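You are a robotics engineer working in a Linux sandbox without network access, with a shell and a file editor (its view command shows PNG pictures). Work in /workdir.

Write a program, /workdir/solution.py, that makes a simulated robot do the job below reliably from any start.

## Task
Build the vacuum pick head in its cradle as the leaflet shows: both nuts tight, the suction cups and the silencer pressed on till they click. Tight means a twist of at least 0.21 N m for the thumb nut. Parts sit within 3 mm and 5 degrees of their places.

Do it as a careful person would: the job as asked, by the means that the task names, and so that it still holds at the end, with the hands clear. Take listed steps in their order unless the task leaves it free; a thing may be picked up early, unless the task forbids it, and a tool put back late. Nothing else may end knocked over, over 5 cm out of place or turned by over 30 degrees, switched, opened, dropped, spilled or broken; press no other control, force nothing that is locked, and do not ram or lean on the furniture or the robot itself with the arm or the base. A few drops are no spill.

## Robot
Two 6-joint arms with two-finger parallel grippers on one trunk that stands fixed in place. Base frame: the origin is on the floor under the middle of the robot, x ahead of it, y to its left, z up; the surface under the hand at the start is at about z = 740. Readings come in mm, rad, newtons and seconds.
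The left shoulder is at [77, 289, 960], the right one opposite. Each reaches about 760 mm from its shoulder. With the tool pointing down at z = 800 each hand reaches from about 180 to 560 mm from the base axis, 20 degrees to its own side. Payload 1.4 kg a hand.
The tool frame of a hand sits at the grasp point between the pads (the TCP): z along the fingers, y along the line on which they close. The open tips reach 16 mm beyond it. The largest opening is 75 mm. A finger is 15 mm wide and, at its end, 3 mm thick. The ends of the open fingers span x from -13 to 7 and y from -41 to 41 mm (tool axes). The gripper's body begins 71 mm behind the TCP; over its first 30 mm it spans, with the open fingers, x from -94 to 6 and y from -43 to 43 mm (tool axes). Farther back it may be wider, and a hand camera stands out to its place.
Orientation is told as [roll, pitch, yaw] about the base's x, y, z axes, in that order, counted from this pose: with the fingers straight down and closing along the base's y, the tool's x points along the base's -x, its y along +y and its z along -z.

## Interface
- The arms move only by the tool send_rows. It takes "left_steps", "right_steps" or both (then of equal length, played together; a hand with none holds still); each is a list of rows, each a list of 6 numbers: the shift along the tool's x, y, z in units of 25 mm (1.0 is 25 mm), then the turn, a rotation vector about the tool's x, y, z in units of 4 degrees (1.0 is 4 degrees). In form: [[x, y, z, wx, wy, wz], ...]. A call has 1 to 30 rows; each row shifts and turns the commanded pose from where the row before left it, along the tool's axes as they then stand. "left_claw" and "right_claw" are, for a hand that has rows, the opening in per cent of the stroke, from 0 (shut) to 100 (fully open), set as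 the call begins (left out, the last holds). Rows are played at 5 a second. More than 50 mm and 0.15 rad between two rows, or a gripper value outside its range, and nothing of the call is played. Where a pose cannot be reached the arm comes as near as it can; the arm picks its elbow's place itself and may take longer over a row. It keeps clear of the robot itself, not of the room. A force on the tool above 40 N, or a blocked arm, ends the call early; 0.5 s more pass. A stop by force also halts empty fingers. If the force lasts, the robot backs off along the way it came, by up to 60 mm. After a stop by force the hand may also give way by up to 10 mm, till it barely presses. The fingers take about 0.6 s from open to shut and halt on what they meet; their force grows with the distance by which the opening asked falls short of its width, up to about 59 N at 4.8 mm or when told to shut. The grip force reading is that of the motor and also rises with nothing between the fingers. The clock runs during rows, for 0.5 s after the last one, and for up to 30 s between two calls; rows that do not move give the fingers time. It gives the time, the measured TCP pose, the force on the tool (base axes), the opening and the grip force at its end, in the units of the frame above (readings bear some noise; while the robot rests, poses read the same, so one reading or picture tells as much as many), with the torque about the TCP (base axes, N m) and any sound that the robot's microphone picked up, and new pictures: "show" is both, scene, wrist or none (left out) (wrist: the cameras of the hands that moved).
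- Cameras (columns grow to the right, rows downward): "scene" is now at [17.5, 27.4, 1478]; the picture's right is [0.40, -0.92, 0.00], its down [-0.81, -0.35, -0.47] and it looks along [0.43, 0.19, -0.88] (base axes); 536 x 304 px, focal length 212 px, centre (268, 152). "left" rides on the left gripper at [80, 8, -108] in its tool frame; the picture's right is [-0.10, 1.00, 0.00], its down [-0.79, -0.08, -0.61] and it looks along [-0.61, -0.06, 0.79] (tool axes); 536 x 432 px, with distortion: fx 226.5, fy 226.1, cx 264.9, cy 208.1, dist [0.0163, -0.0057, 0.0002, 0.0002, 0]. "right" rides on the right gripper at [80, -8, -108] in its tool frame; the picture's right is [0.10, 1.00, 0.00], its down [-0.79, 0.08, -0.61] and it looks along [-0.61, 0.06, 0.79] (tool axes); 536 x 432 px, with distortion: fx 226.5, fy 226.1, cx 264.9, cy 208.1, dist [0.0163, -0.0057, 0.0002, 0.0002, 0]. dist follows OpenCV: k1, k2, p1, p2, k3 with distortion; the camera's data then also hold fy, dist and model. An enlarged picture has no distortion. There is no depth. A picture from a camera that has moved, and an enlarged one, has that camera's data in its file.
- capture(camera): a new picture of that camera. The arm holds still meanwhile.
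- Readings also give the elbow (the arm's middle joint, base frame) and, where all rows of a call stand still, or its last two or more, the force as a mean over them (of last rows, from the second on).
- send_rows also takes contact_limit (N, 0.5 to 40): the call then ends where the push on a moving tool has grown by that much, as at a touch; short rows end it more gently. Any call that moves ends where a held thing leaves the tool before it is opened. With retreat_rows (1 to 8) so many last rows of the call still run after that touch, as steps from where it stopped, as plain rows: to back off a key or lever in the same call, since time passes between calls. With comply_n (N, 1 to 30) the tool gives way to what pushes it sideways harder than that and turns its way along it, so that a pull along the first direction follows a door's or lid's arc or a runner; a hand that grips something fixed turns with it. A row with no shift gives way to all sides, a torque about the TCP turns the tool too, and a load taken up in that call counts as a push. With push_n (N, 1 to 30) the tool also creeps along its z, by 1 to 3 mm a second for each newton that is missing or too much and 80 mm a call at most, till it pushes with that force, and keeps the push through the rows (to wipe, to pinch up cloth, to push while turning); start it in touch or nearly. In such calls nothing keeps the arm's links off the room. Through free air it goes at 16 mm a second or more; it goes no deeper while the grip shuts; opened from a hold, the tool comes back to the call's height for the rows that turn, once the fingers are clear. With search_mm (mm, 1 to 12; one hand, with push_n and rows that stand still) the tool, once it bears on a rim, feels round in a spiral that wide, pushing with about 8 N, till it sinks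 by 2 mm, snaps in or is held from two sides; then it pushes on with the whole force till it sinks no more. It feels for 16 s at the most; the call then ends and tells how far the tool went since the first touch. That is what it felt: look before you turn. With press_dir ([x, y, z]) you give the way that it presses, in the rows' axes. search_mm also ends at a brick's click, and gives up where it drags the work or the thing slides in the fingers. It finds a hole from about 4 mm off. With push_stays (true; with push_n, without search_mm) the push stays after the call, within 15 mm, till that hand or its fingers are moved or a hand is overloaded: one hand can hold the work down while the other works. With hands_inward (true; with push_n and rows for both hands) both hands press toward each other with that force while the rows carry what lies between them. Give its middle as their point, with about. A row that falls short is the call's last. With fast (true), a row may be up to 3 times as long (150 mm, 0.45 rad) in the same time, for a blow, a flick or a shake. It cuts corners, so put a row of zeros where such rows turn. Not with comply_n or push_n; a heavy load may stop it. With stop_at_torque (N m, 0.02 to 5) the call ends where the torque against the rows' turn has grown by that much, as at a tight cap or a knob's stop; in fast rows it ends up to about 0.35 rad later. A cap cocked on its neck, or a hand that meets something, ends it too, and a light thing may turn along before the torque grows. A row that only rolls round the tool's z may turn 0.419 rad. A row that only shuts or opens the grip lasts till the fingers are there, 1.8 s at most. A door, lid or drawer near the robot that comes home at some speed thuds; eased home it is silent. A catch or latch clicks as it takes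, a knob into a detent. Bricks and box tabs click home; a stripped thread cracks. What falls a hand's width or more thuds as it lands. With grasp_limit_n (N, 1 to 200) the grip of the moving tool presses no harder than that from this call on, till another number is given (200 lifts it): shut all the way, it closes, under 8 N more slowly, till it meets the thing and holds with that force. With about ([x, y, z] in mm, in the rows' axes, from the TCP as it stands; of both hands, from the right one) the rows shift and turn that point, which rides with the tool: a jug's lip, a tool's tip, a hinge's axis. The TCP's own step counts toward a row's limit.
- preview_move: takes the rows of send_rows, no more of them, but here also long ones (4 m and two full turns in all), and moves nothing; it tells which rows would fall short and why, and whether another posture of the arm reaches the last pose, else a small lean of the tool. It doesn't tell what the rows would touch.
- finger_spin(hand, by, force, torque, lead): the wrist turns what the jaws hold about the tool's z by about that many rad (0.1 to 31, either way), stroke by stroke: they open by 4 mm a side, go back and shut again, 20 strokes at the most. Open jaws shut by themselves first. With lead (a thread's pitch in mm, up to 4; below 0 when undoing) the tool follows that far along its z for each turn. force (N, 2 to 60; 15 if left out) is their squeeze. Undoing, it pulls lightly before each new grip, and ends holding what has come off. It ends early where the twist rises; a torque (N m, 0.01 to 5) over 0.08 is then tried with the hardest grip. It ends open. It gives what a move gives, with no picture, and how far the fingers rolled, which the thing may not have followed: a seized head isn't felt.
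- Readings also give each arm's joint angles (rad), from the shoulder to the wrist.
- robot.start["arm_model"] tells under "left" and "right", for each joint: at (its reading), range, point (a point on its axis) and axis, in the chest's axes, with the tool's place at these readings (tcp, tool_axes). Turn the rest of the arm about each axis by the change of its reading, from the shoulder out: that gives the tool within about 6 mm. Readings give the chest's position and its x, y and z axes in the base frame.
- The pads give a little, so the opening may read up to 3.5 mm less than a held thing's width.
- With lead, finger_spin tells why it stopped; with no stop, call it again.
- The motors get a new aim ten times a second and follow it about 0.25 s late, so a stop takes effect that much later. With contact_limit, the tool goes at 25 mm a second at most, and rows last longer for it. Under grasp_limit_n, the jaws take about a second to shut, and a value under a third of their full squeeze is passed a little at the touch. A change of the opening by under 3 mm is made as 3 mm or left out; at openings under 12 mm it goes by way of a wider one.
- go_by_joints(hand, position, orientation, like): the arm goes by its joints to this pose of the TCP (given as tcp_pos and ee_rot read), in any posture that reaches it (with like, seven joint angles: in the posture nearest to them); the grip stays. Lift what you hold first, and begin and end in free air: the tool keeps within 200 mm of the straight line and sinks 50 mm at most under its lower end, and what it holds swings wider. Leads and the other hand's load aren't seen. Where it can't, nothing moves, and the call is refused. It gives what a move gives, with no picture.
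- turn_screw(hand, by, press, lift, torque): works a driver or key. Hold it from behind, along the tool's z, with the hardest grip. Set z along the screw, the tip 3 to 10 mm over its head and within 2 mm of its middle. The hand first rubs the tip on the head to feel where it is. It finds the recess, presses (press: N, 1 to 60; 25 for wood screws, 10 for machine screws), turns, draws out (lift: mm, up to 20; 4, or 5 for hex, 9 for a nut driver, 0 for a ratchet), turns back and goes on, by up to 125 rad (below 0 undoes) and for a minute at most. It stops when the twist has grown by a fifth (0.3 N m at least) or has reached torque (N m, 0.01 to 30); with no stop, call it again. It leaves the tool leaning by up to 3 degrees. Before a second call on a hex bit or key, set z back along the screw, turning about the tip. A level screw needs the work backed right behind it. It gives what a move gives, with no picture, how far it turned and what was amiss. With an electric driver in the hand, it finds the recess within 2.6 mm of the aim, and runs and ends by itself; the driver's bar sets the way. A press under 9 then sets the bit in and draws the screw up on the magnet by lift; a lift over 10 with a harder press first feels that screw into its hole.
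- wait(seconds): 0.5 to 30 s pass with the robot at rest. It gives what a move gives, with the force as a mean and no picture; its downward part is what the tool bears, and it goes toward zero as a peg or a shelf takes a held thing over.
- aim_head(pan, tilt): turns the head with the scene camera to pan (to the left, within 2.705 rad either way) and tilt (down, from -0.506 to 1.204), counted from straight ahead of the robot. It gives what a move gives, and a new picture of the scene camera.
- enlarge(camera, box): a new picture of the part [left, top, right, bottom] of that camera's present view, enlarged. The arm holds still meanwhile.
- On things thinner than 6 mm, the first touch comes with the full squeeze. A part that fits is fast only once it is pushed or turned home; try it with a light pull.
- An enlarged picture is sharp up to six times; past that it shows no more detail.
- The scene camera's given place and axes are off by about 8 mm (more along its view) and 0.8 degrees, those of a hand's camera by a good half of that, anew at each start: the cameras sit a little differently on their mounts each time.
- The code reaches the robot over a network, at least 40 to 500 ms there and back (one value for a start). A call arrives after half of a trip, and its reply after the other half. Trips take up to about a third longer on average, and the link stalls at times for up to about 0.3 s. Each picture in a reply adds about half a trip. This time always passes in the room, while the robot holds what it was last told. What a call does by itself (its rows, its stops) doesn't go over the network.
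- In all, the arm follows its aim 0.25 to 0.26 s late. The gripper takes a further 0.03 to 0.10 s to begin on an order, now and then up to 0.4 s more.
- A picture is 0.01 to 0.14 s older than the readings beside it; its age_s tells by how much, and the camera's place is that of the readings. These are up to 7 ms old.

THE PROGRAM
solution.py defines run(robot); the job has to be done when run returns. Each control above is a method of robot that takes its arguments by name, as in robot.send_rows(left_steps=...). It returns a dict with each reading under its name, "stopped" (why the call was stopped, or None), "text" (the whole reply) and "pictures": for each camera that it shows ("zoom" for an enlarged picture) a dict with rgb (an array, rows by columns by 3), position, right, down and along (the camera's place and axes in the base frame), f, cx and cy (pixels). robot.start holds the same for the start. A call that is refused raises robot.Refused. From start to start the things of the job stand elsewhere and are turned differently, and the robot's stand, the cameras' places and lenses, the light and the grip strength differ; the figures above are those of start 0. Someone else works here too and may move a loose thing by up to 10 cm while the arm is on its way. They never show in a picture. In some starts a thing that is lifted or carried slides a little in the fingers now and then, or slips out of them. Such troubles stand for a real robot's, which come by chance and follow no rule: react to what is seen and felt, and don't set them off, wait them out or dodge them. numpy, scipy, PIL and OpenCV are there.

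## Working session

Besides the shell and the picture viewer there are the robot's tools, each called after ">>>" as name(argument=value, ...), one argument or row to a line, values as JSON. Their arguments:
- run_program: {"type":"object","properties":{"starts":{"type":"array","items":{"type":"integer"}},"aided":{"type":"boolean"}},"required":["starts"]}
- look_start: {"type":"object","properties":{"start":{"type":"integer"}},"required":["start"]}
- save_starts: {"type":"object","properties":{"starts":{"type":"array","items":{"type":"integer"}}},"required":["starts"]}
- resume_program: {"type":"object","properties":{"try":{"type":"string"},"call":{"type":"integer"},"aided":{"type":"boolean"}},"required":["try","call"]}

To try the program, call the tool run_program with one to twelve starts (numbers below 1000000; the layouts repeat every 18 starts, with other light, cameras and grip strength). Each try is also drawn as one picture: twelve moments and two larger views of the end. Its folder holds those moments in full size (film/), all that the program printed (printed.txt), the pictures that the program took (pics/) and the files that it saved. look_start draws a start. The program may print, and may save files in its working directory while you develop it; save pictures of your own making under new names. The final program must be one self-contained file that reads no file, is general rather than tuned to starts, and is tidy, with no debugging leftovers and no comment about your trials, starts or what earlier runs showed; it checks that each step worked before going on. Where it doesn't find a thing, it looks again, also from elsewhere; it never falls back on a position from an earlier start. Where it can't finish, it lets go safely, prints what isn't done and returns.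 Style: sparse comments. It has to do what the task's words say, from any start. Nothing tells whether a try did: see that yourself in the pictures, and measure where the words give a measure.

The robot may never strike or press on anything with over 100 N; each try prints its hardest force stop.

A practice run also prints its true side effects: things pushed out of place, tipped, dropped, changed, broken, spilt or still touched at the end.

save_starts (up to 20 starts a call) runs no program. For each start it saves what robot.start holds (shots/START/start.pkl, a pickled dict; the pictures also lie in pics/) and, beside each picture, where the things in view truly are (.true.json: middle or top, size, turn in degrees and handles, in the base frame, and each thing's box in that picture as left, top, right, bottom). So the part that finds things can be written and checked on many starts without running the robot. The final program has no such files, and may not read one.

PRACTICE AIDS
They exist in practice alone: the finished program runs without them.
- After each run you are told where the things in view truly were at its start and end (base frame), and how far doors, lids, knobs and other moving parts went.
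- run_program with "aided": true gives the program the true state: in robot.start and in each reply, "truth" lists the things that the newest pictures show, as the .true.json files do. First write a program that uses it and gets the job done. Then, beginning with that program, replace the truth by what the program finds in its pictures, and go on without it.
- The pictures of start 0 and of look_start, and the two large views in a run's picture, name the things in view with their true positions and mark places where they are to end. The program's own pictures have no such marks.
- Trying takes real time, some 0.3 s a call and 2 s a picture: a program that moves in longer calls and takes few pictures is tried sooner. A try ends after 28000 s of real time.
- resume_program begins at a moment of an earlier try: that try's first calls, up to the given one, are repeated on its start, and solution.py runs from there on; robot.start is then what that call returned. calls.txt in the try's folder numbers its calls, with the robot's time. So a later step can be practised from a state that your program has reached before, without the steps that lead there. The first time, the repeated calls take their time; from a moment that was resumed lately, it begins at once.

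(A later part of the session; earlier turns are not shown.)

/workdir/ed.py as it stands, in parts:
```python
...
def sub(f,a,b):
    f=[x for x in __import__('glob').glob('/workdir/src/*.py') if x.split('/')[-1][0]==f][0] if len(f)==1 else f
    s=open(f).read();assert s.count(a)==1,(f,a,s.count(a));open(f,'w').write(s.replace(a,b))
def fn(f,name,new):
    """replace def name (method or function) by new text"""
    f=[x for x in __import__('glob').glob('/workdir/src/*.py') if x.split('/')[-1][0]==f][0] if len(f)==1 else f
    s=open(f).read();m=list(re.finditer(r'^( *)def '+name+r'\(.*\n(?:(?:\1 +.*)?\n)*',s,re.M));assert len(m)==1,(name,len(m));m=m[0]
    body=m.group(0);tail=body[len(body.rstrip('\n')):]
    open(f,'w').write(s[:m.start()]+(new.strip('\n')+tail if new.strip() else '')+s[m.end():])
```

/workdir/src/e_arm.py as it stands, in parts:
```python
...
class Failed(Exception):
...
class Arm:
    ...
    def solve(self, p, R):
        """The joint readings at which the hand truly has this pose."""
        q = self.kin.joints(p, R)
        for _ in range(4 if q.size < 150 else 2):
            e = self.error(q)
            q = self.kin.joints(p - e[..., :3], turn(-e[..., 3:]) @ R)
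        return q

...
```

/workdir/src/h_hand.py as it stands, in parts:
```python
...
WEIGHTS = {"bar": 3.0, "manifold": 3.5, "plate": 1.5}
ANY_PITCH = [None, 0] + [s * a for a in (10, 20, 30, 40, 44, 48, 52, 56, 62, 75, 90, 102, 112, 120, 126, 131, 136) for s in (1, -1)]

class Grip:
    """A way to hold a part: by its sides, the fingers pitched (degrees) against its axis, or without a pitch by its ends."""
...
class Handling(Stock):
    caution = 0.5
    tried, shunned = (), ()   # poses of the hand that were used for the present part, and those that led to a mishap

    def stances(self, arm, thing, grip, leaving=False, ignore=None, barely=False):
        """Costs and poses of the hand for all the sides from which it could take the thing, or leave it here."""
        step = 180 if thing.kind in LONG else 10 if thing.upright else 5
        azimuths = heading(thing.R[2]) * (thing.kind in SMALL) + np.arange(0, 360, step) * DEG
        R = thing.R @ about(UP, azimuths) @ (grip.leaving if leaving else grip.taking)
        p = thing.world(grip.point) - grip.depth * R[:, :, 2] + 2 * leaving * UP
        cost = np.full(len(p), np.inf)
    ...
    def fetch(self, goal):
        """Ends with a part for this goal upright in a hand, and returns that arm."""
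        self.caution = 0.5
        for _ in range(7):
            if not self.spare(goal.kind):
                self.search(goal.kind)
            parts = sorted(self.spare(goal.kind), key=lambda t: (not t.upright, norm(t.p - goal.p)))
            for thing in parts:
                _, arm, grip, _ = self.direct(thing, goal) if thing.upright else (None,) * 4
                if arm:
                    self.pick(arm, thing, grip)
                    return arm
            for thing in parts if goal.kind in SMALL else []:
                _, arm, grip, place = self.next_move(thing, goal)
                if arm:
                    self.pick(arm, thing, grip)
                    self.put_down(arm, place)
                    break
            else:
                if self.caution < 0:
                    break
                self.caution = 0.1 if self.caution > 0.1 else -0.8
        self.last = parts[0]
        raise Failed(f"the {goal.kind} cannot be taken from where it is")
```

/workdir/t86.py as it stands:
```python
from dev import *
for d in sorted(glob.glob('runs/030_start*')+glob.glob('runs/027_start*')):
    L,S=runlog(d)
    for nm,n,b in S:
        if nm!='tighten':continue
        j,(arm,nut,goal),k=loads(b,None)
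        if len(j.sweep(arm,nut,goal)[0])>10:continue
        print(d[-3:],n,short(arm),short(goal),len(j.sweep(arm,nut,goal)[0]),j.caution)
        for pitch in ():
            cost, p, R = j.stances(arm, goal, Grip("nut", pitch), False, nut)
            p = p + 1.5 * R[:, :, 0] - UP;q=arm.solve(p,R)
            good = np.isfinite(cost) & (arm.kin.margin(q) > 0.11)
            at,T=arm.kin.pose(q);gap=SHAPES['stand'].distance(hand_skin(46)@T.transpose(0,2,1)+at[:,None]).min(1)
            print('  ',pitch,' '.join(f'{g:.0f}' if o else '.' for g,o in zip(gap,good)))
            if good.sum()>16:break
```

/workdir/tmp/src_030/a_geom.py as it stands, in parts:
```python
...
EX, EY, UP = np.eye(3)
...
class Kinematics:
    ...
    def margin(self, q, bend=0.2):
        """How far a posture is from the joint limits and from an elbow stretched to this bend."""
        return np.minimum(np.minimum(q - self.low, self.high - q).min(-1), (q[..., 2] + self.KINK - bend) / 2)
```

View /workdir/runs/030_start122/film.png

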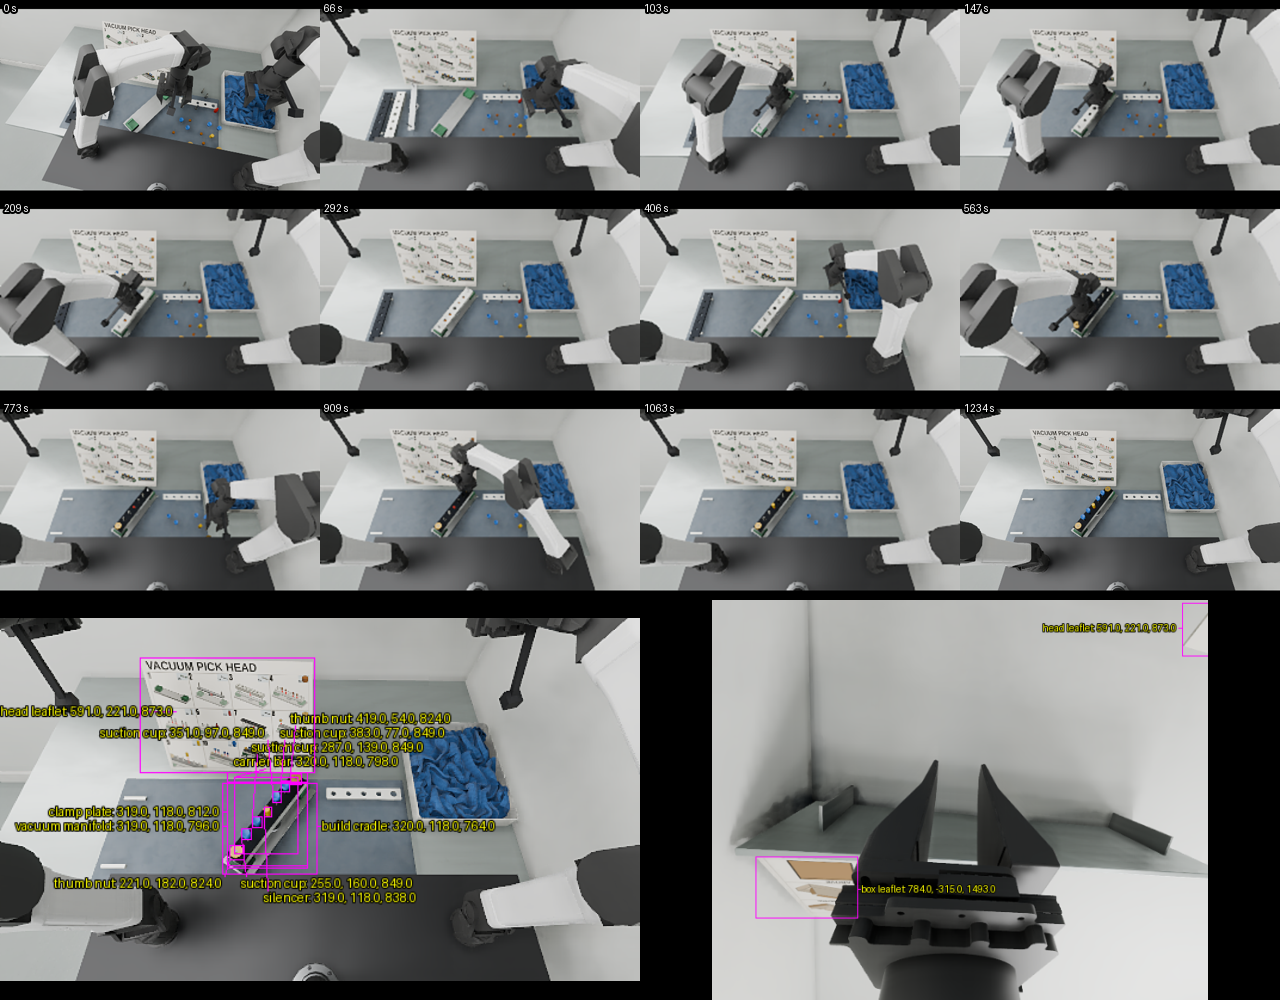

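```bash
cd /workdir && export OMP_NUM_THREADS=1 && python - <<'EOF'
from ed import *
fn('i','sweep','''
    def strokes(self, arm, nut, goal):
        """Runs of poses of the hand, clockwise in steps of 10 degrees, in which it can hold a nut on its stud."""
        for pitch in (0, 10, 20, -10, 30):
            cost, p, R = self.stances(arm, goal, Grip("nut", pitch), False, nut)
            p = p + 1.5 * R[:, :, 0] - UP
            good = np.isfinite(cost + np.roll(cost, 1) + np.roll(cost, -1)) & (arm.kin.margin(arm.solve(p, R)) > 0.11)
            runs = [(first - np.arange(22)) % 36 for first in range(36)]
            run = max((run[np.cumprod(good[run]) > 0] for run in runs), key=len)
            yield p[run], R[run]
            if len(run) > 11:
                break

    def sweep(self, arm, nut, goal):
        """The poses for the longest stroke that the hand can make on a nut."""
        for self.caution in CAUTIONS:
            p, R = max(self.strokes(arm, nut, goal), key=lambda poses: len(poses[0]))
            if len(p) > 5:
                break
        if len(p) < 4:
            raise Failed("there is no room to turn the nut")
        i = np.unique(np.r_[0, 1:len(p) - 1:2, len(p) - 2, len(p) - 1])
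        return p[i], R[i]
''')
sub('h','''ANY_PITCH =''','''CAUTIONS = 0.5, 0.1, -0.8   # shares of the wanted clearance that a grip must keep, tried in this order
ANY_PITCH =''')
sub('h','''    caution = 0.5
''','''    caution = CAUTIONS[0]
''')
sub('h','''        self.caution = 0.5
        for _ in range(7):''','''        self.caution, *bolder = CAUTIONS
        for _ in range(7):''')
sub('h','''                if self.caution < 0:
                    break
                self.caution = 0.1 if self.caution > 0.1 else -0.8
''','''                if not bolder:
                    break
                self.caution = bolder.pop(0)
''')
EOF
python t86.py; cat src/c_vision.py | head -230
```

```text
101 704 L nut[582.2,93.4,816.0] 5 0.5
t95 934 L nut[601.1,225.6,816.0] 6 0.5
t97 463 L nut[208.2,249.2,816.0] 5 0.5
t97 468 L nut[208.2,249.2,816.0] 5 0.5
t97 473 L nut[208.2,249.2,816.0] 5 0.5
109 637 L nut[539.8,103.4,816.0] 6 0.5
111 587 R nut[469.4,-21.5,816.0] 10 0.5
115 565 L nut[200.4,257.6,816.0] 6 0.5
115 637 L nut[200.4,257.6,816.0] 6 0.5
115 697 L nut[200.4,257.6,816.0] 6 0.5
122 520 R nut[416.3,65.5,816.0] 9 0.5


# ---------------------------------------------------------------- fitting shapes to pictures

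class View:
    def __init__(self, picture):
        self.rgb = np.ascontiguousarray(picture["rgb"], np.uint8)
        self.size = np.array(self.rgb.shape[1::-1])
        self.f = np.array([picture["f"], picture.get("fy", picture["f"])])
        self.centre = np.array([picture["cx"], picture["cy"]]) - 0.5
        self.k1, self.k2 = picture["dist"][:2] if picture.get("dist") is not None else (0.0, 0.0)
        self.p = np.array(picture["position"], float)
        self.R = Rotation.from_matrix(np.array([picture[k] for k in ("right", "down", "along")]).T).as_matrix()
        self.blurred, self.screens = {}, []

    move = Thing.move

    def project(self, P):
        X = (P - self.p) @ self.R
        x = X[..., :2] / np.maximum(X[..., 2:], 1.0)
        if self.k1:
            r2 = np.minimum((x * x).sum(-1, keepdims=True), 3.0)
            x = x * (1 + r2 * (self.k1 + r2 * self.k2))
        return self.centre + self.f * x

    def ray(self, uv):
        x = x0 = (np.asarray(uv, float) - self.centre) / self.f
        for _ in range(3):
            r2 = np.minimum((x * x).sum(-1, keepdims=True), 3.0)
            x = x0 / (1 + r2 * (self.k1 + r2 * self.k2))
        return x @ self.R[:, :2].T + self.R[:, 2]

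    def pixels(self):
        return np.stack(np.meshgrid(*map(np.arange, self.size)), -1)

    def at_height(self, uv, z):
        d = self.ray(uv)
        return self.p + d * (z - self.p[2]) / np.minimum(d[..., 2:], -1e-3)

    def scale(self, P):
        """Pixels per mm at P."""
        return self.f[0] / np.maximum((P - self.p) @ self.R[:, 2], 1.0)

    def shows(self, P, border=3):
        uv = self.project(P)
        return ((uv > border) & (uv < self.size - 1 - border)).all(-1) & ((P - self.p) @ self.R[:, 2] > 25)

    def sample(self, uv, blur=0.7):
        blur = 0.7 * 1.5 ** round(np.log(max(blur, 0.7) / 0.7) / np.log(1.5))
        if blur not in self.blurred:
            self.blurred[blur] = cv2.GaussianBlur(self.rgb.astype(np.float32), (0, 0), blur)
        n = uv.size // 2
        at = np.zeros((n // 1024 + 1, 1024, 2), np.float32)
        at.reshape(-1, 2)[:n] = uv.reshape(-1, 2)
        values = cv2.remap(self.blurred[blur], at, None, cv2.INTER_LINEAR, borderMode=cv2.BORDER_REPLICATE)
        return values.reshape(-1, 3)[:n].reshape(uv.shape[:-1] + (3,))

    def edginess(self, uv, normal, blur):
        """0..1: how much the picture looks like an edge with this normal."""
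        n = normal * max(blur, 0.8)
        across, lengthwise = (norm(self.sample(uv + d, blur) - self.sample(uv - d, blur)) for d in (n, n[..., ::-1] * [-1, 1]))
        return np.maximum(across - lengthwise, 0) / (across + lengthwise + 8)


def unhidden(view, P, blockers):
    i = np.flatnonzero(view.shows(P))
    for b in list(blockers) + view.screens:
        if len(i):
            i = i[~b.shape.hides(b.local(P[i]), b.local(view.p))]
    return i


def outline(view, things, blockers, spacing=3.0):
    """Visible outline points, their tangents and their owners, a few pixels apart."""
    parts = []
    for k, t in enumerate(things):
        P, T = t.shape.edges(t.local(view.p), bool(view.scale(t.p) > 4))
        P, T = t.world(P), T @ t.R.T
        length = np.cumsum(norm(view.project(P + T / 2) - view.project(P - T / 2)) * view.shows(P))
        keep = np.diff(length // spacing, prepend=0) > 0
        parts.append((P[keep], T[keep], np.full(keep.sum(), k)))
    P, T, owner = (np.concatenate(a) for a in zip(*parts))
    i = unhidden(view, P, list(things) + [b for b in blockers if b not in things])
    return P[i], unit(T[i]), owner[i]


def normals(view, P, T):
    uv = view.project(P)
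    return uv, unit(view.project(P + 0.1 * T) - uv)[..., ::-1] * [-1, 1]


def nearest_edges(view, uv, n, reach):
    """Offset along each normal to the likeliest edge, and that edge's strength."""
    step = max(0.5, reach / 8)
    s = np.arange(-round(reach / step) - 2, round(reach / step) + 3) * step
    at = uv[:, None] + s[:, None] * n[:, None]
    t = n[:, None, ::-1] * [-1, 1]
    v = sum(view.sample(at + k * t, step) for k in (-1.2, 0, 1.2)) / 3
    g = norm(v[:, 2:] - v[:, :-2])
    a, b, c, s = g[:, :-2], g[:, 1:-1], g[:, 2:], s[2:-2]
    score = ((b >= a) & (b > c)) * b / (b + 10) * np.exp(-(s / reach) ** 2)
    at = np.arange(len(uv)), score.argmax(1)
    a, b, c = a[at], b[at], c[at]
    return s[at[1]] + step * np.clip(0.5 * (a - c) / np.minimum(a - 2 * b + c, -1e-6), -1, 1), b * (score[at] > 0)


def rate(view, P, T, moves, centre, blur, most=240):
    """How well an outline fits after each move (shift, turn about the centre); poor moves drop out early."""
    order = np.random.default_rng(0).permutation(len(P))[:most]
    score, alive = np.zeros(len(moves)), np.arange(len(moves))
    for n in (24, 80, most) if len(moves) > 500 else (most,):
        i = order[:n]
        score[:] = 0
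        for part in np.array_split(alive, len(alive) * n // 200000 + 1):
            Q = turn(moves[part, 3:]).transpose(0, 2, 1)
            X = (P[i] - centre) @ Q + centre + moves[part, None, :3]
            score[part] = (view.edginess(*normals(view, X, T[i] @ Q), blur) * view.shows(X)).sum(1) / max(len(i), 1)
        alive = np.argsort(-score)[:max(200, len(alive) // 6)]
    return score


class Freedom:
    """Things (or views) that may move as one, and the spread of that move: three shifts, three turns."""

    def __init__(self, members, centre, spread, axes=np.eye(3)):
        self.members, self.centre = members, np.array(centre, float)
        self.basis = np.kron(np.eye(2), axes) * np.array(spread, float)
        self.used = np.zeros(6)

    def apply(self, x):
        self.used += x
        m = self.basis @ x
        for member in self.members:
            member.move(m[:3], turn(m[3:]), self.centre)
        self.centre = self.centre + m[:3]


def refine(views, things, blockers, freedoms, reach=2.0, rounds=6):
    """Pulls outlines onto the edges within reach (mm); leaves each thing's share of matched outline in .match."""
    for fraction in np.geomspace(1, min(1.0, 0.5 / reach), rounds):
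        rows, errors, weights, widths, owners, hits = [], [], [], [], [], []
        for view in views:
            P, T, owner = outline(view, things, blockers)
            if not len(P):
                continue
            uv, n = normals(view, P, T)
            scale = np.median(view.scale(P))
            L = np.clip(reach * fraction * scale, 2.0, 30.0)
            s, strength = nearest_edges(view, uv, n, L)
            g = np.stack([((view.project(P + 0.01 * e) - uv) * n).sum(1) * 100 for e in np.eye(3)], 1)
            J = []
            for f in freedoms:
                sign = np.array([t in f.members for t in things], float)[owner] - (view in f.members)
                J.append(sign[:, None] * np.c_[g, np.cross(P - f.centre, g)] @ f.basis)
            sigma = np.hypot(0.6, 0.25 * scale)
            rows.append(np.hstack(J) / sigma)
            errors.append(s / sigma)
            weights.append(strength / (strength + 4) * (strength > 1.5))
            widths.append(np.full(len(s), 0.5 * L / sigma))
            owners.append(owner)
            hits.append(strength > 2)
        if not rows:
            for t in things:
                t.match = t.seen = 0.0
            return 0.0
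        J, e, w0, width, owner, hit = (np.concatenate(a) for a in (rows, errors, weights, widths, owners, hits))
        used = np.concatenate([f.used for f in freedoms])
        x = np.zeros(len(used))
        for k in (2, 1.4, 1, 0.8, 0.7, 0.7):
            w = w0 / (1 + ((e - J @ x) / (k * width)) ** 2) ** 2
            x = np.linalg.solve(J.T @ (J * w[:, None]) + np.eye(len(x)), J.T @ (w * e) - used)
        for f, part in zip(freedoms, x.reshape(-1, 6)):
            f.apply(part)
    doubt = np.linalg.inv(J.T @ (J * w[:, None]) / 6 + np.eye(len(x)))
    for k, f in enumerate(freedoms):
        f.doubt = f.basis @ doubt[6 * k:6 * k + 6, 6 * k:6 * k + 6] @ f.basis.T
    hit &= np.abs(e - J @ x) < 1.2
    for k, t in enumerate(things):
        t.seen = (owner == k).sum()
        t.match = hit[owner == k].sum() / max(t.seen, 8)
    return hit.mean()


def snap(view, things, blockers, freedom, ranges, step):
    """Tries a grid of moves (ranges: shifts in mm and turns along the freedom's axes) and takes the best."""
    P, T, _ = outline(view, things, blockers)
    if len(P) < 10:
        return 0.0
    lever = np.percentile(norm(P - freedom.centre), 80)
    steps = [step] * 3 + [1.5 * step / lever] * 3
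    grid = lattice(*[np.arange(-round(r / s), round(r / s) + 1) * s for r, s in zip(ranges, steps)])
    axes = unit(freedom.basis.T)
    moves = grid @ axes
    score = rate(view, P, T, moves, freedom.centre, 0.55 * step * np.median(view.scale(P)))
    best = (score * (1 - 0.05 * ((grid / np.maximum(ranges, 1e-9)) ** 2).sum(1))).argmax()
    shift, Q = moves[best, :3], turn(moves[best, 3:])
    for member in freedom.members:
        if view in freedom.members:
            member.move(-shift, Q.T, freedom.centre + shift)
        else:
            member.move(shift, Q, freedom.centre)
    if view not in freedom.members:
        freedom.centre = freedom.centre + shift
    return score[best]


def fit_of(view, thing, blockers):
    P, T, _ = outline(view, [thing], blockers, 2)
    return view.edginess(*normals(view, P, T), 0.3 * view.scale(thing.p)).sum() / (len(P) + 8) if len(P) else 0.0


def best_fit(view, thing, blockers, freedom_of, searches, step=1.0):
    """Fits a copy of the thing after each of ever wider searches (ranges, reach), and returns the best copy."""
    blockers, twins = [b for b in blockers if b is not thing], []
    for k, (ranges, reach) in enumerate(searches):
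        twin = thing.copy()
        free = freedom_of(twin)
        snap(view, [twin], blockers, free, np.zeros(6) + ranges, step)
        fit = refine([view], [twin], blockers, [free], reach, 5) + fit_of(view, twin, blockers)
        twins.append(((fit - 0.015 * k) * twin.seen ** 0.5, twin))
    return max(twins, key=lambda f: f[0])[1]
```

```bash
cd /workdir && cat src/d_find.py
```

```text
# ---------------------------------------------------------------- finding things

FIXED = 1e-6
SHELVES = LONG + ("rack",)
HUES = {"cartridge": (-15, 14, 0.5), "filter": (17, 40, 0.45), "nut": (28, 60, 0.16), "silencer": (38, 62, 0.35),
        "cup": (198, 228, 0.4), "cradle": (105, 165, 0.2)}


def on_plane(thing, shift, twist):
    return Freedom([thing], thing.p, [shift, shift, FIXED, FIXED, FIXED, twist])


def stitch(wide, tiles, lo, hi, scale=1.3):
    """One view straight down, put together from a picture and enlarged parts of it."""
    size = (np.subtract(hi, lo) * scale).astype(int)
    picture = dict(rgb=np.zeros((*size, 3)), position=wide.p, right=-EY, down=-EX, along=-UP, f=scale * (wide.p[2] - MAT),
                   cx=(hi[1] - wide.p[1]) * scale, cy=(hi[0] - wide.p[0]) * scale)
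    view = View(picture)
    P = view.at_height(view.pixels(), MAT)
    base = cv2.remap(wide.rgb, wide.project(P).astype(np.float32), None, cv2.INTER_LINEAR, borderMode=cv2.BORDER_REPLICATE)
    view.rgb = base.copy()
    for tile in tiles:
        inside = tile.shows(P, 1)
        if inside.any():
            part = cv2.remap(tile.rgb, tile.project(P).astype(np.float32), None, cv2.INTER_LINEAR)[inside]
            view.rgb[inside] = np.clip(part * (base[inside].mean(0) / part.mean(0)), 0, 255)
    return view


def coloured(view, kind):
    """Mask of the pixels that have this part's colour."""
    rgb = cv2.GaussianBlur(view.rgb, (0, 0), 1.0).astype(np.float32) + 1
    some = rgb[::5, ::5].reshape(-1, 3)
    grey = some[(some.min(1) > 0.72 * some.max(1)) & (some[:, 1] > 90)]
    if len(grey) > 50:
        grey = grey[grey[:, 1] >= np.median(grey[:, 1])]
        rgb /= np.median(grey / grey[:, 1:2], 0).clip(0.88, 1.14)
    h, s, v = cv2.split(cv2.cvtColor(rgb, cv2.COLOR_RGB2HSV))
    low, high, saturation = HUES[kind]
    return ((h - low) % 360 < high - low) & (s > saturation) & (v > 35)


def mask_at(mask, uv):
    u, v = np.moveaxis(uv.round().astype(int), -1, 0)
    return mask[v.clip(0, mask.shape[0] - 1), u.clip(0, mask.shape[1] - 1)]


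def colour_share(view, mask, thing, blockers):
    z = np.linspace(0.15, 0.9, 6) * thing.height
    r = 0.7 * np.interp(z, *thing.shape.lathes[0][1].T[::-1])
    P = thing.world(np.vstack([around(0, *ring, 9)[0] for ring in zip(r, z)]))
    P = P[unhidden(view, P, [b for b in blockers if b is not thing])]
    return mask_at(mask, view.project(P)).sum() / max(len(P), 20)


def straight_edges(view):
    grey = cv2.cvtColor(view.rgb, cv2.COLOR_RGB2GRAY)
    found = [cv2.createLineSegmentDetector(mode, scale, quant=noise).detect(grey)[0]
             for mode, scale, noise in ((1, 0.8, 1.2), (0, 0.5, 1.2), (0, 0.8, 3.0), (0, 0.8, 7.0))]
    return np.vstack([np.zeros((0, 2, 2))] + [f.reshape(-1, 2, 2) for f in found if f is not None])


def share_in_view(view, thing, blockers):
    P = thing.world(thing.shape.marks[0][::5])
    return len(unhidden(view, P, [b for b in blockers if b is not thing])) / len(P)


def plausible(view, thing, others):
    """Whether a long thing has the right colour and a place of its own."""
    kind = thing.kind
    if kind == "leaflet":
        return thing.R[0, 1] > 0.7 and view.sample(view.project(thing.world(lattice([-150, 0, 150], [0], [-25])))).std(0).max() < 25
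    reach = 0.8 * thing.shape.hi[0]
    if kind == "basket":
        c = view.sample(view.project(thing.world(lattice([-reach, 0, reach], [-70, 0, 70], [45]))))
        return (c[:, 2] > 1.4 * c[:, 0]).mean() > 0.6
    if kind == "mat":
        return sum((np.abs(thing.local(t.p)) < thing.shape.hi)[:2].all() for t in others if t.kind in LONG + ("rack",)) > 1
    if kind == "cradle":
        c = view.sample(view.project(thing.world(lattice([-130, -110, 110, 130], [-12, 12], [33]))))
        return (c[:, 1] > 1.15 * c[:, 0]).mean() > 0.45
    P = thing.world(lattice(np.array([-0.9, -0.53, -0.18, 0.18, 0.53, 0.9]) * reach, [-10, 10], [thing.shape.solids[0][:, 2].max()]))
    if len(unhidden(view, P - 12 * unit(view.p - P), [t for t in others if t.kind != "mat"])) < 7:
        return False
    dark = np.median(view.sample(view.project(P))) < 0.72 * np.median(view.rgb[::16, ::16])
    return dark == (kind == "plate")


def find_long(view, segments, kind, others, floor=0.0):
    """Lays a long edge of the shape on each straight edge of the picture and keeps the best fit."""
    shape = SHAPES[kind]
    z = {"plate": MAT + 9, "mat": TABLE, "leaflet": TABLE, "basket": TABLE}.get(kind, MAT) + floor
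    edge = np.array([0, shape.solids[0][:, 1].min(), 0 if kind == "leaflet" else shape.solids[0][:, 2].max()])
    ends = view.at_height(segments, z + edge[2])
    lengths = norm(ends[:, 1] - ends[:, 0])
    blockers = [t for t in others if t.kind != "mat"]
    found = []
    for a, b in ends[(lengths > max(70, 0.35 * shape.hi[0])) & (lengths < 2.12 * shape.hi[0])]:
        slack = 1.07 * shape.hi[0] - norm(b - a) / 2
        for d in (unit(b - a), unit(a - b)):
            R = about(UP, heading(d))
            thing = Thing(kind, (a + b) / 2 - R @ edge, R)
            P, T, _ = outline(view, [thing], [], 6)
            if len(P) > 20:
                shifts = np.arange(-slack, slack + 1, 2.0)[:, None] * d
                score = rate(view, P, T, np.c_[shifts, 0 * shifts], thing.p, 1.5 * view.scale(thing.p))
                thing.p += shifts[score.argmax()]
                found.append((score.max(), thing))
    best, tried = [], []
    for _, t in sorted(found, key=lambda f: -f[0]):
        if len(best) == 6 or any(norm(t.p - p) < 2.5 for p in tried):
            continue
        if plausible(view, t, others) and share_in_view(view, t, blockers) > (0.6 if kind in LONG else 0.45):
            tried.append(t.p)
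            free = Freedom([t], t.p, [8, 8, 6, 0.01, 0.01, 0.05], t.R)
            snap(view, [t], blockers, free, [6 * (kind in SHELVES), 8 * (kind in SHELVES), 0, 0, 0, 0], 2)
            refine([view], [t], blockers, [free], 4, 4)
            best.append((fit_of(view, t, blockers) * share_in_view(view, t, blockers) ** 0.5, t))
    score, thing = max(best, key=lambda f: f[0], default=(0, None))
    return thing if score > (0.4 if kind in LONG + ("rack",) else 0.2) else None


def ground(P, others, margin=1.5, kinds=("mat",)):
    """The height of the surface under these points."""
    z = np.full(np.shape(P)[:-1], TABLE)
    for t in others:
        if t.kind in kinds:
            top = t.p[2] + t.shape.solids[0][:, 2].max()
            over = (np.abs(t.local(P)) < t.shape.solids[0].max(0) + margin)[..., :2].all(-1)
            z = np.where(over & ((P[..., 2] > top) | (t.kind == "mat")), np.maximum(z, top), z)
    return z


def settle(view, thing, others):
    """Slides a small thing along the line of sight till it rests on something."""
    sight = (view.p - thing.middle) / (view.p - thing.middle)[2]
    shelf = ground(thing.middle, others, 0, LONG if thing.upright and thing.height > 40 else SHELVES)
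    if shelf > MAT + 1:
        thing.p = thing.p + sight * (shelf - thing.corners[:, 2].min())
    elif thing.axis[2] > 0.98:
        thing.p = thing.p + sight * (MAT - thing.p[2])
        thing.p = thing.p + sight * (ground(thing.p, others) - MAT)
    else:
        P = thing.corners
        rise = TABLE - P[:, 2].min()
        P = P + sight * rise
        thing.p = thing.p + sight * (rise + (ground(P, others, -3) - P[:, 2]).max())


def posed(kind, middle, axis):
    return Thing(kind, middle - axis * SHAPES[kind].hi[2] / 2, swing(UP, axis))


def fallen_axes(kind, count=32):
    a = np.arange(count) * 2 * np.pi / count
    axes = np.c_[np.cos(a), np.sin(a), 0 * a]
    return axes[:count // 2] if kind == "filter" else axes


def loose(thing, shift=5.0, rise=None):
    standing = abs(thing.axis[2]) > 0.995
    tilt = FIXED if standing else 0.15
    return Freedom([thing], thing.middle, [shift, shift, rise or (FIXED if standing else 1.5), tilt, tilt, tilt])


def quality(view, thing, blockers, mask):
    q = fit_of(view, thing, blockers) * min(1, share_in_view(view, thing, blockers) + 0.35)
    if mask is None or q == 0:
        return q
    if thing.kind not in HUES:
        return q * min(1, 0.2 + 1.3 * colour_share(view, mask, thing, blockers))
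    uv = view.project(thing.corners)
    rim = uv[ConvexHull(uv).vertices]
    spill = mask_at(mask, rim + unit(rim - rim.mean(0)) * 3.5 * view.scale(thing.p)).mean()
    return q * min(1, colour_share(view, mask, thing, blockers) + 0.15) * (1 - 0.7 * spill)


def try_poses(view, kind, spots, axes, step, keep):
    """The best few poses with the middle at one of the spots and one of the axes."""
    centre, found = spots.mean(0), []
    for axis in axes:
        P, T, _ = outline(view, [posed(kind, centre, axis)], [], max(2.0, 1.6 * view.scale(centre)))
        if len(P) <= 10:
            continue
        blur, moves = 0.5 * step * view.scale(centre), np.c_[spots - centre, 0 * spots]
        score = rate(view, P, T, moves, centre, blur, 100)
        if kind not in HUES and axis[2] < 0.9:
            # a long edge fits just as well further along; a stem does not
            i = np.argsort(-score)[:40]
            slid = [rate(view, P, T, moves[i] + np.r_[d * axis, 0, 0, 0], centre, blur, 100) for d in (-25, 25)]
            score, rest = np.zeros(len(spots)), score[i] - 0.8 * np.mean(slid, 0)
            score[i] = rest
        for _ in range(keep):
            i = score.argmax()
            found.append((score[i], posed(kind, spots[i], axis)))
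            score = score * (norm(spots - spots[i]) > 12)
    return found


def distinct(view, found):
    """The candidates that no better one covers in the picture."""
    kept = []
    found = sorted(found, key=lambda f: -f[0])
    while found:
        kept.append(found.pop(0))
        if found:
            P = np.array([t.middle for _, t in found])
            found = [found[i] for i in unhidden(view, P - 80 * unit(view.p - P), [kept[-1][1]])]
    return kept


def polish(view, found, others, mask, count):
    blockers = [t for t in others if t.kind != "mat"]
    result = []
    for _, thing in distinct(view, found)[:count]:
        variants = [thing]
        if thing.axis[2] < 0.2 and thing.height > 40:
            side = unit(np.cross(thing.axis, view.p - thing.middle))
            variants += [posed(thing.kind, thing.middle, about(side, a) @ thing.axis) for a in (0.3, 0.65)]
        for t in variants:
            for reach in (2.0, 1.0):
                settle(view, t, others)
                refine([view], [t], blockers, [loose(t)], reach, 2)
            result.append((quality(view, t, blockers, mask) - 0.03 * (t.axis[2] < 0.99), t))
    return result


def unexplained(view, others, area):
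    """Mask of the fine detail that belongs neither to a long edge nor to a known thing: bare metal parts."""
    top = stitch(view, [], np.subtract(area[0], 80), np.add(area[1], 80))
    grey = cv2.GaussianBlur(top.rgb[..., 1], (0, 0), 0.7)
    rest = np.full(grey.shape, 255.0, np.float32)
    for way in [t.R[:, k] for t in others if t.kind == "mat" for k in (0, 1)] or [EX, EY]:
        shifts = np.arange(-5, 6)[:, None] * 18 * way[1::-1]
        copies = [cv2.warpAffine(grey, np.c_[np.eye(2), s], tuple(top.size), borderMode=cv2.BORDER_REPLICATE) for s in shifts]
        d = grey - np.partition(copies, 5, axis=0)[5].astype(np.float32)
        rest = np.where(np.abs(d) < np.abs(rest), d, rest)
    P = top.at_height(top.pixels(), MAT)
    known = (~view.shows(P)).astype(np.uint8)
    for t in others:
        if t.kind == "mat":
            x, y = (P - t.p) @ t.R[:, 0], (P - t.p) @ t.R[:, 1] * np.sign(t.R[0, 1]) + t.shape.hi[1]
            known[y < -15] = 1
            lettering = (np.abs(x) < 75) & (y < 38)
            rest[lettering] = np.minimum(rest[lettering] + 12, 0)
            continue
        hulls = t.shape.solids + [np.vstack([around(x, *ring, 3)[0] for ring in p]) for x, p in t.shape.lathes]
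        if t.kind in LONG:
            hulls.append(box(t.shape.lo - [6, 13, 9], flat(t.shape.hi) + [6, 13, 0]))
        for v in hulls:
            v = t.world(v)
            v[:, 2] = v[:, 2].clip(max=top.p[2] - 5)
            cv2.fillConvexPoly(known, cv2.convexHull(top.project(v).round().astype(np.int32)), 1)
    detail = np.abs(rest - cv2.GaussianBlur(rest, (0, 0), 2.5)) * (1 - cv2.dilate(known, np.ones((9, 9))))
    level = 1.6 + 1.5 * np.median(detail[detail > 0]) if detail.any() else 1.0
    mask = cv2.GaussianBlur(np.minimum(detail, 3 * level), (0, 0), 3) > level
    uv = top.project(view.at_height(view.pixels(), MAT)).astype(np.float32)
    return cv2.remap(mask.astype(np.uint8), uv, None, cv2.INTER_NEAREST) > 0


def find_small(view, kind, others, area, wanted):
    """Candidates (quality, thing) within the area (low corner, high corner), best first."""
    step = 1.5
    spots = lattice(*[np.arange(a, b, step) for a, b in zip(*area)], [MAT + 100])
    spots[:, 2] = np.maximum(ground(spots, others, 0, LONG), MAT) + 0.4 * SHAPES[kind].hi[2]
    spots = spots[view.shows(spots)]
    if not len(spots):
        return []
    if kind in HUES:
        near = mask = coloured(view, kind)
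    else:
        mask = unexplained(view, others, area)
        near = cv2.GaussianBlur(mask.astype(np.float32), (0, 0), 9 * np.median(view.scale(spots))) > 0.05
    spots = spots[mask_at(near, view.project(spots))]
    raised = spots + 16 * unit(view.p - spots)
    spots = spots[unhidden(view, raised, [t for t in others if t.kind != "mat"])]
    cell = (spots[:, :2] // (0.08 * (view.p[2] - MAT))) @ [1000, 1]
    groups = [spots[cell == c] for c in np.unique(cell)]
    result = []
    for axes in ([UP], fallen_axes(kind)):
        found = [f for g in groups if len(g) > 5 for f in try_poses(view, kind, g, axes, step, 3 if len(axes) == 1 else 1)]
        found = [(score * (0.3 + colour_share(view, mask, t, [])), t) for score, t in found]
        result = distinct(view, result + polish(view, found, others, mask, wanted + 5))
        sure = [t for q, t in result if q > (0.48 if kind in HUES else 0.38)]
        if len(sure) >= wanted:
            break
        groups = [g[unhidden(view, g - 40 * unit(view.p - g), sure)] for g in groups]
    return result


def rack_holes(others):
    return [rack.world([x, 0, 0]) for rack in others if rack.kind == "rack" for x, _ in RACK_HOLES]


def possible(thing, others):
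    """Whether a part can rest like this: not inside another thing, and leaning only where something bears it."""
    if thing.upright and any(norm(flat(thing.p - hole)) < 5 for hole in rack_holes(others)):
        return True
    P = thing.world(lattice([0], [0], np.linspace(0, thing.height, 5)))
    room = np.min([t.shape.distance(t.local(P)) for t in others if t.kind != "mat"], 0)
    return room[1:4].min() > -1 and not (0.3 < abs(thing.axis[2]) < 0.97 and room[2:].min() > 12)


def bore_agrees(view, thing):
    """Whether the end that faces the camera has a dark middle just if it is the bored one."""
    z = thing.height * (thing.local(view.p)[2] > 0)
    middle, ring = (np.median(view.sample(view.project(thing.world(around(0, r, z, 2)[0])))[:, 0]) for r in (1.5, 5.3))
    return (middle < 0.75 * ring) == (z == 0)


def conviction(view, thing, others):
    """How surely a close picture shows this very part; 0.22 and more is sure."""
    blockers = [t for t in others if t.kind != "mat"]
    twins = [t for t in others if t.kind in SMALL and norm(np.cross(t.middle - thing.middle, unit(view.p - thing.middle))) < 9]
    if twins or not possible(thing, others) or share_in_view(view, thing, blockers) < 0.35:
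        return 0.0
    refine([view], [thing], blockers, [loose(thing, rise=1.0)], 1.0, 3)
    if thing.kind == "silencer" and not bore_agrees(view, thing):
        return 0.0
    if thing.kind in HUES:
        return thing.match ** 2 * quality(view, thing, blockers, coloured(view, thing.kind))
    slid = [fit_of(view, Thing(thing.kind, thing.p + d * thing.axis, thing.R), blockers) for d in (-25, 25)]
    return thing.match ** 2 * (quality(view, thing, blockers, None) - 0.8 * np.mean(slid) + 0.1)


def identify(view, guess, others):
    """The best (conviction, thing) that a close picture shows near the guess, however it stands or lies."""
    kind, blockers = guess.kind, [t for t in others if t.kind != "mat"]
    result = [(0.0, guess)]

    def judge(thing):
        for reach in (2.5, 1.5):
            settle(view, thing, others)
            refine([view], [thing], blockers, [loose(thing)], reach, 2)
        result.append((conviction(view, thing, others) * (1 if thing.upright else 0.9), thing))
        result.sort(key=lambda f: -f[0])

    tilts = (0, 90, 74, 60, 47) if guess.height > 40 else (0, 90) if kind == "filter" else (180, 0, 90)
    for tilt in tilts:
        axes = (fallen_axes(kind, 40) if tilt % 180 else EX[None]) * np.sin(tilt * DEG) + UP * np.cos(tilt * DEG)
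        sample = posed(kind, guess.middle, axes[0])
        settle(view, sample, others)
        found = try_poses(view, kind, sample.middle + lattice(*[np.arange(-21, 22, 1.5)] * 2, [0]), axes, 1.5, 1 if tilt else 3)
        if not tilt and guess.height > 40:
            found += [(1.0, Thing(kind, hole)) for hole in rack_holes(others) if norm(hole - sample.p) < 50]
        for _, thing in sorted(found, key=lambda f: -f[0])[:4]:
            judge(thing)
        if result[0][0] > 0.42 and tilt < 180:
            return result[0]
    for _, thing in result[:3]:
        thing = thing.copy()
        tilt = 0.2 * (abs(thing.axis[2]) < 0.97)
        free = Freedom([thing], thing.middle, np.ones(6), view.R if tilt else np.eye(3))
        snap(view, [thing], blockers, free, [5, 5, 0, tilt, tilt, tilt / 2], 1.2)
        judge(thing)
    best = result[0][1]
    side = unit(np.cross(best.axis, view.p - best.middle))
    for shift, slant in lattice([-2.5, 2.5], [-0.06, 0.06] if abs(best.axis[2]) < 0.97 else [0]):
        judge(posed(kind, best.middle + shift * side, unit(best.axis + slant * side)))
    return result[0]


def find_fixtures(view, wide):
    """The long parts and what else stands on the bench; levels the view on them."""
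    segments, things = straight_edges(view), [Thing("stand", [0, 0, 0])]
    for kind in ("plate", "cradle", "manifold", "bar", "rack", "mat", "leaflet", "basket"):
        thing = find_long(view, segments, kind, things)
        if thing is None:
            continue
        things.append(thing)
        z = {"plate": MAT + 9, "mat": TABLE, "leaflet": TABLE, "basket": TABLE}.get(kind, MAT)
        if len(things) == 2:
            shift = (z - thing.p[2]) * wide.R[:, 2] / wide.R[2, 2]
            view.p, wide.p, thing.p = view.p + shift, wide.p + shift, thing.p + shift
        thing.p, thing.R = view.at_height(view.project(thing.p), z), about(UP, heading(thing.R[:, 0]))
        if kind in ("mat", "basket"):
            level = Freedom([view, wide], things[1].p, [FIXED, FIXED, 20, 0.02, 0.02, FIXED])
            refine([view], things[1:], things, [level] + [on_plane(t, 10, 0.05) for t in things[1:]], 5, 5)
    return things
```

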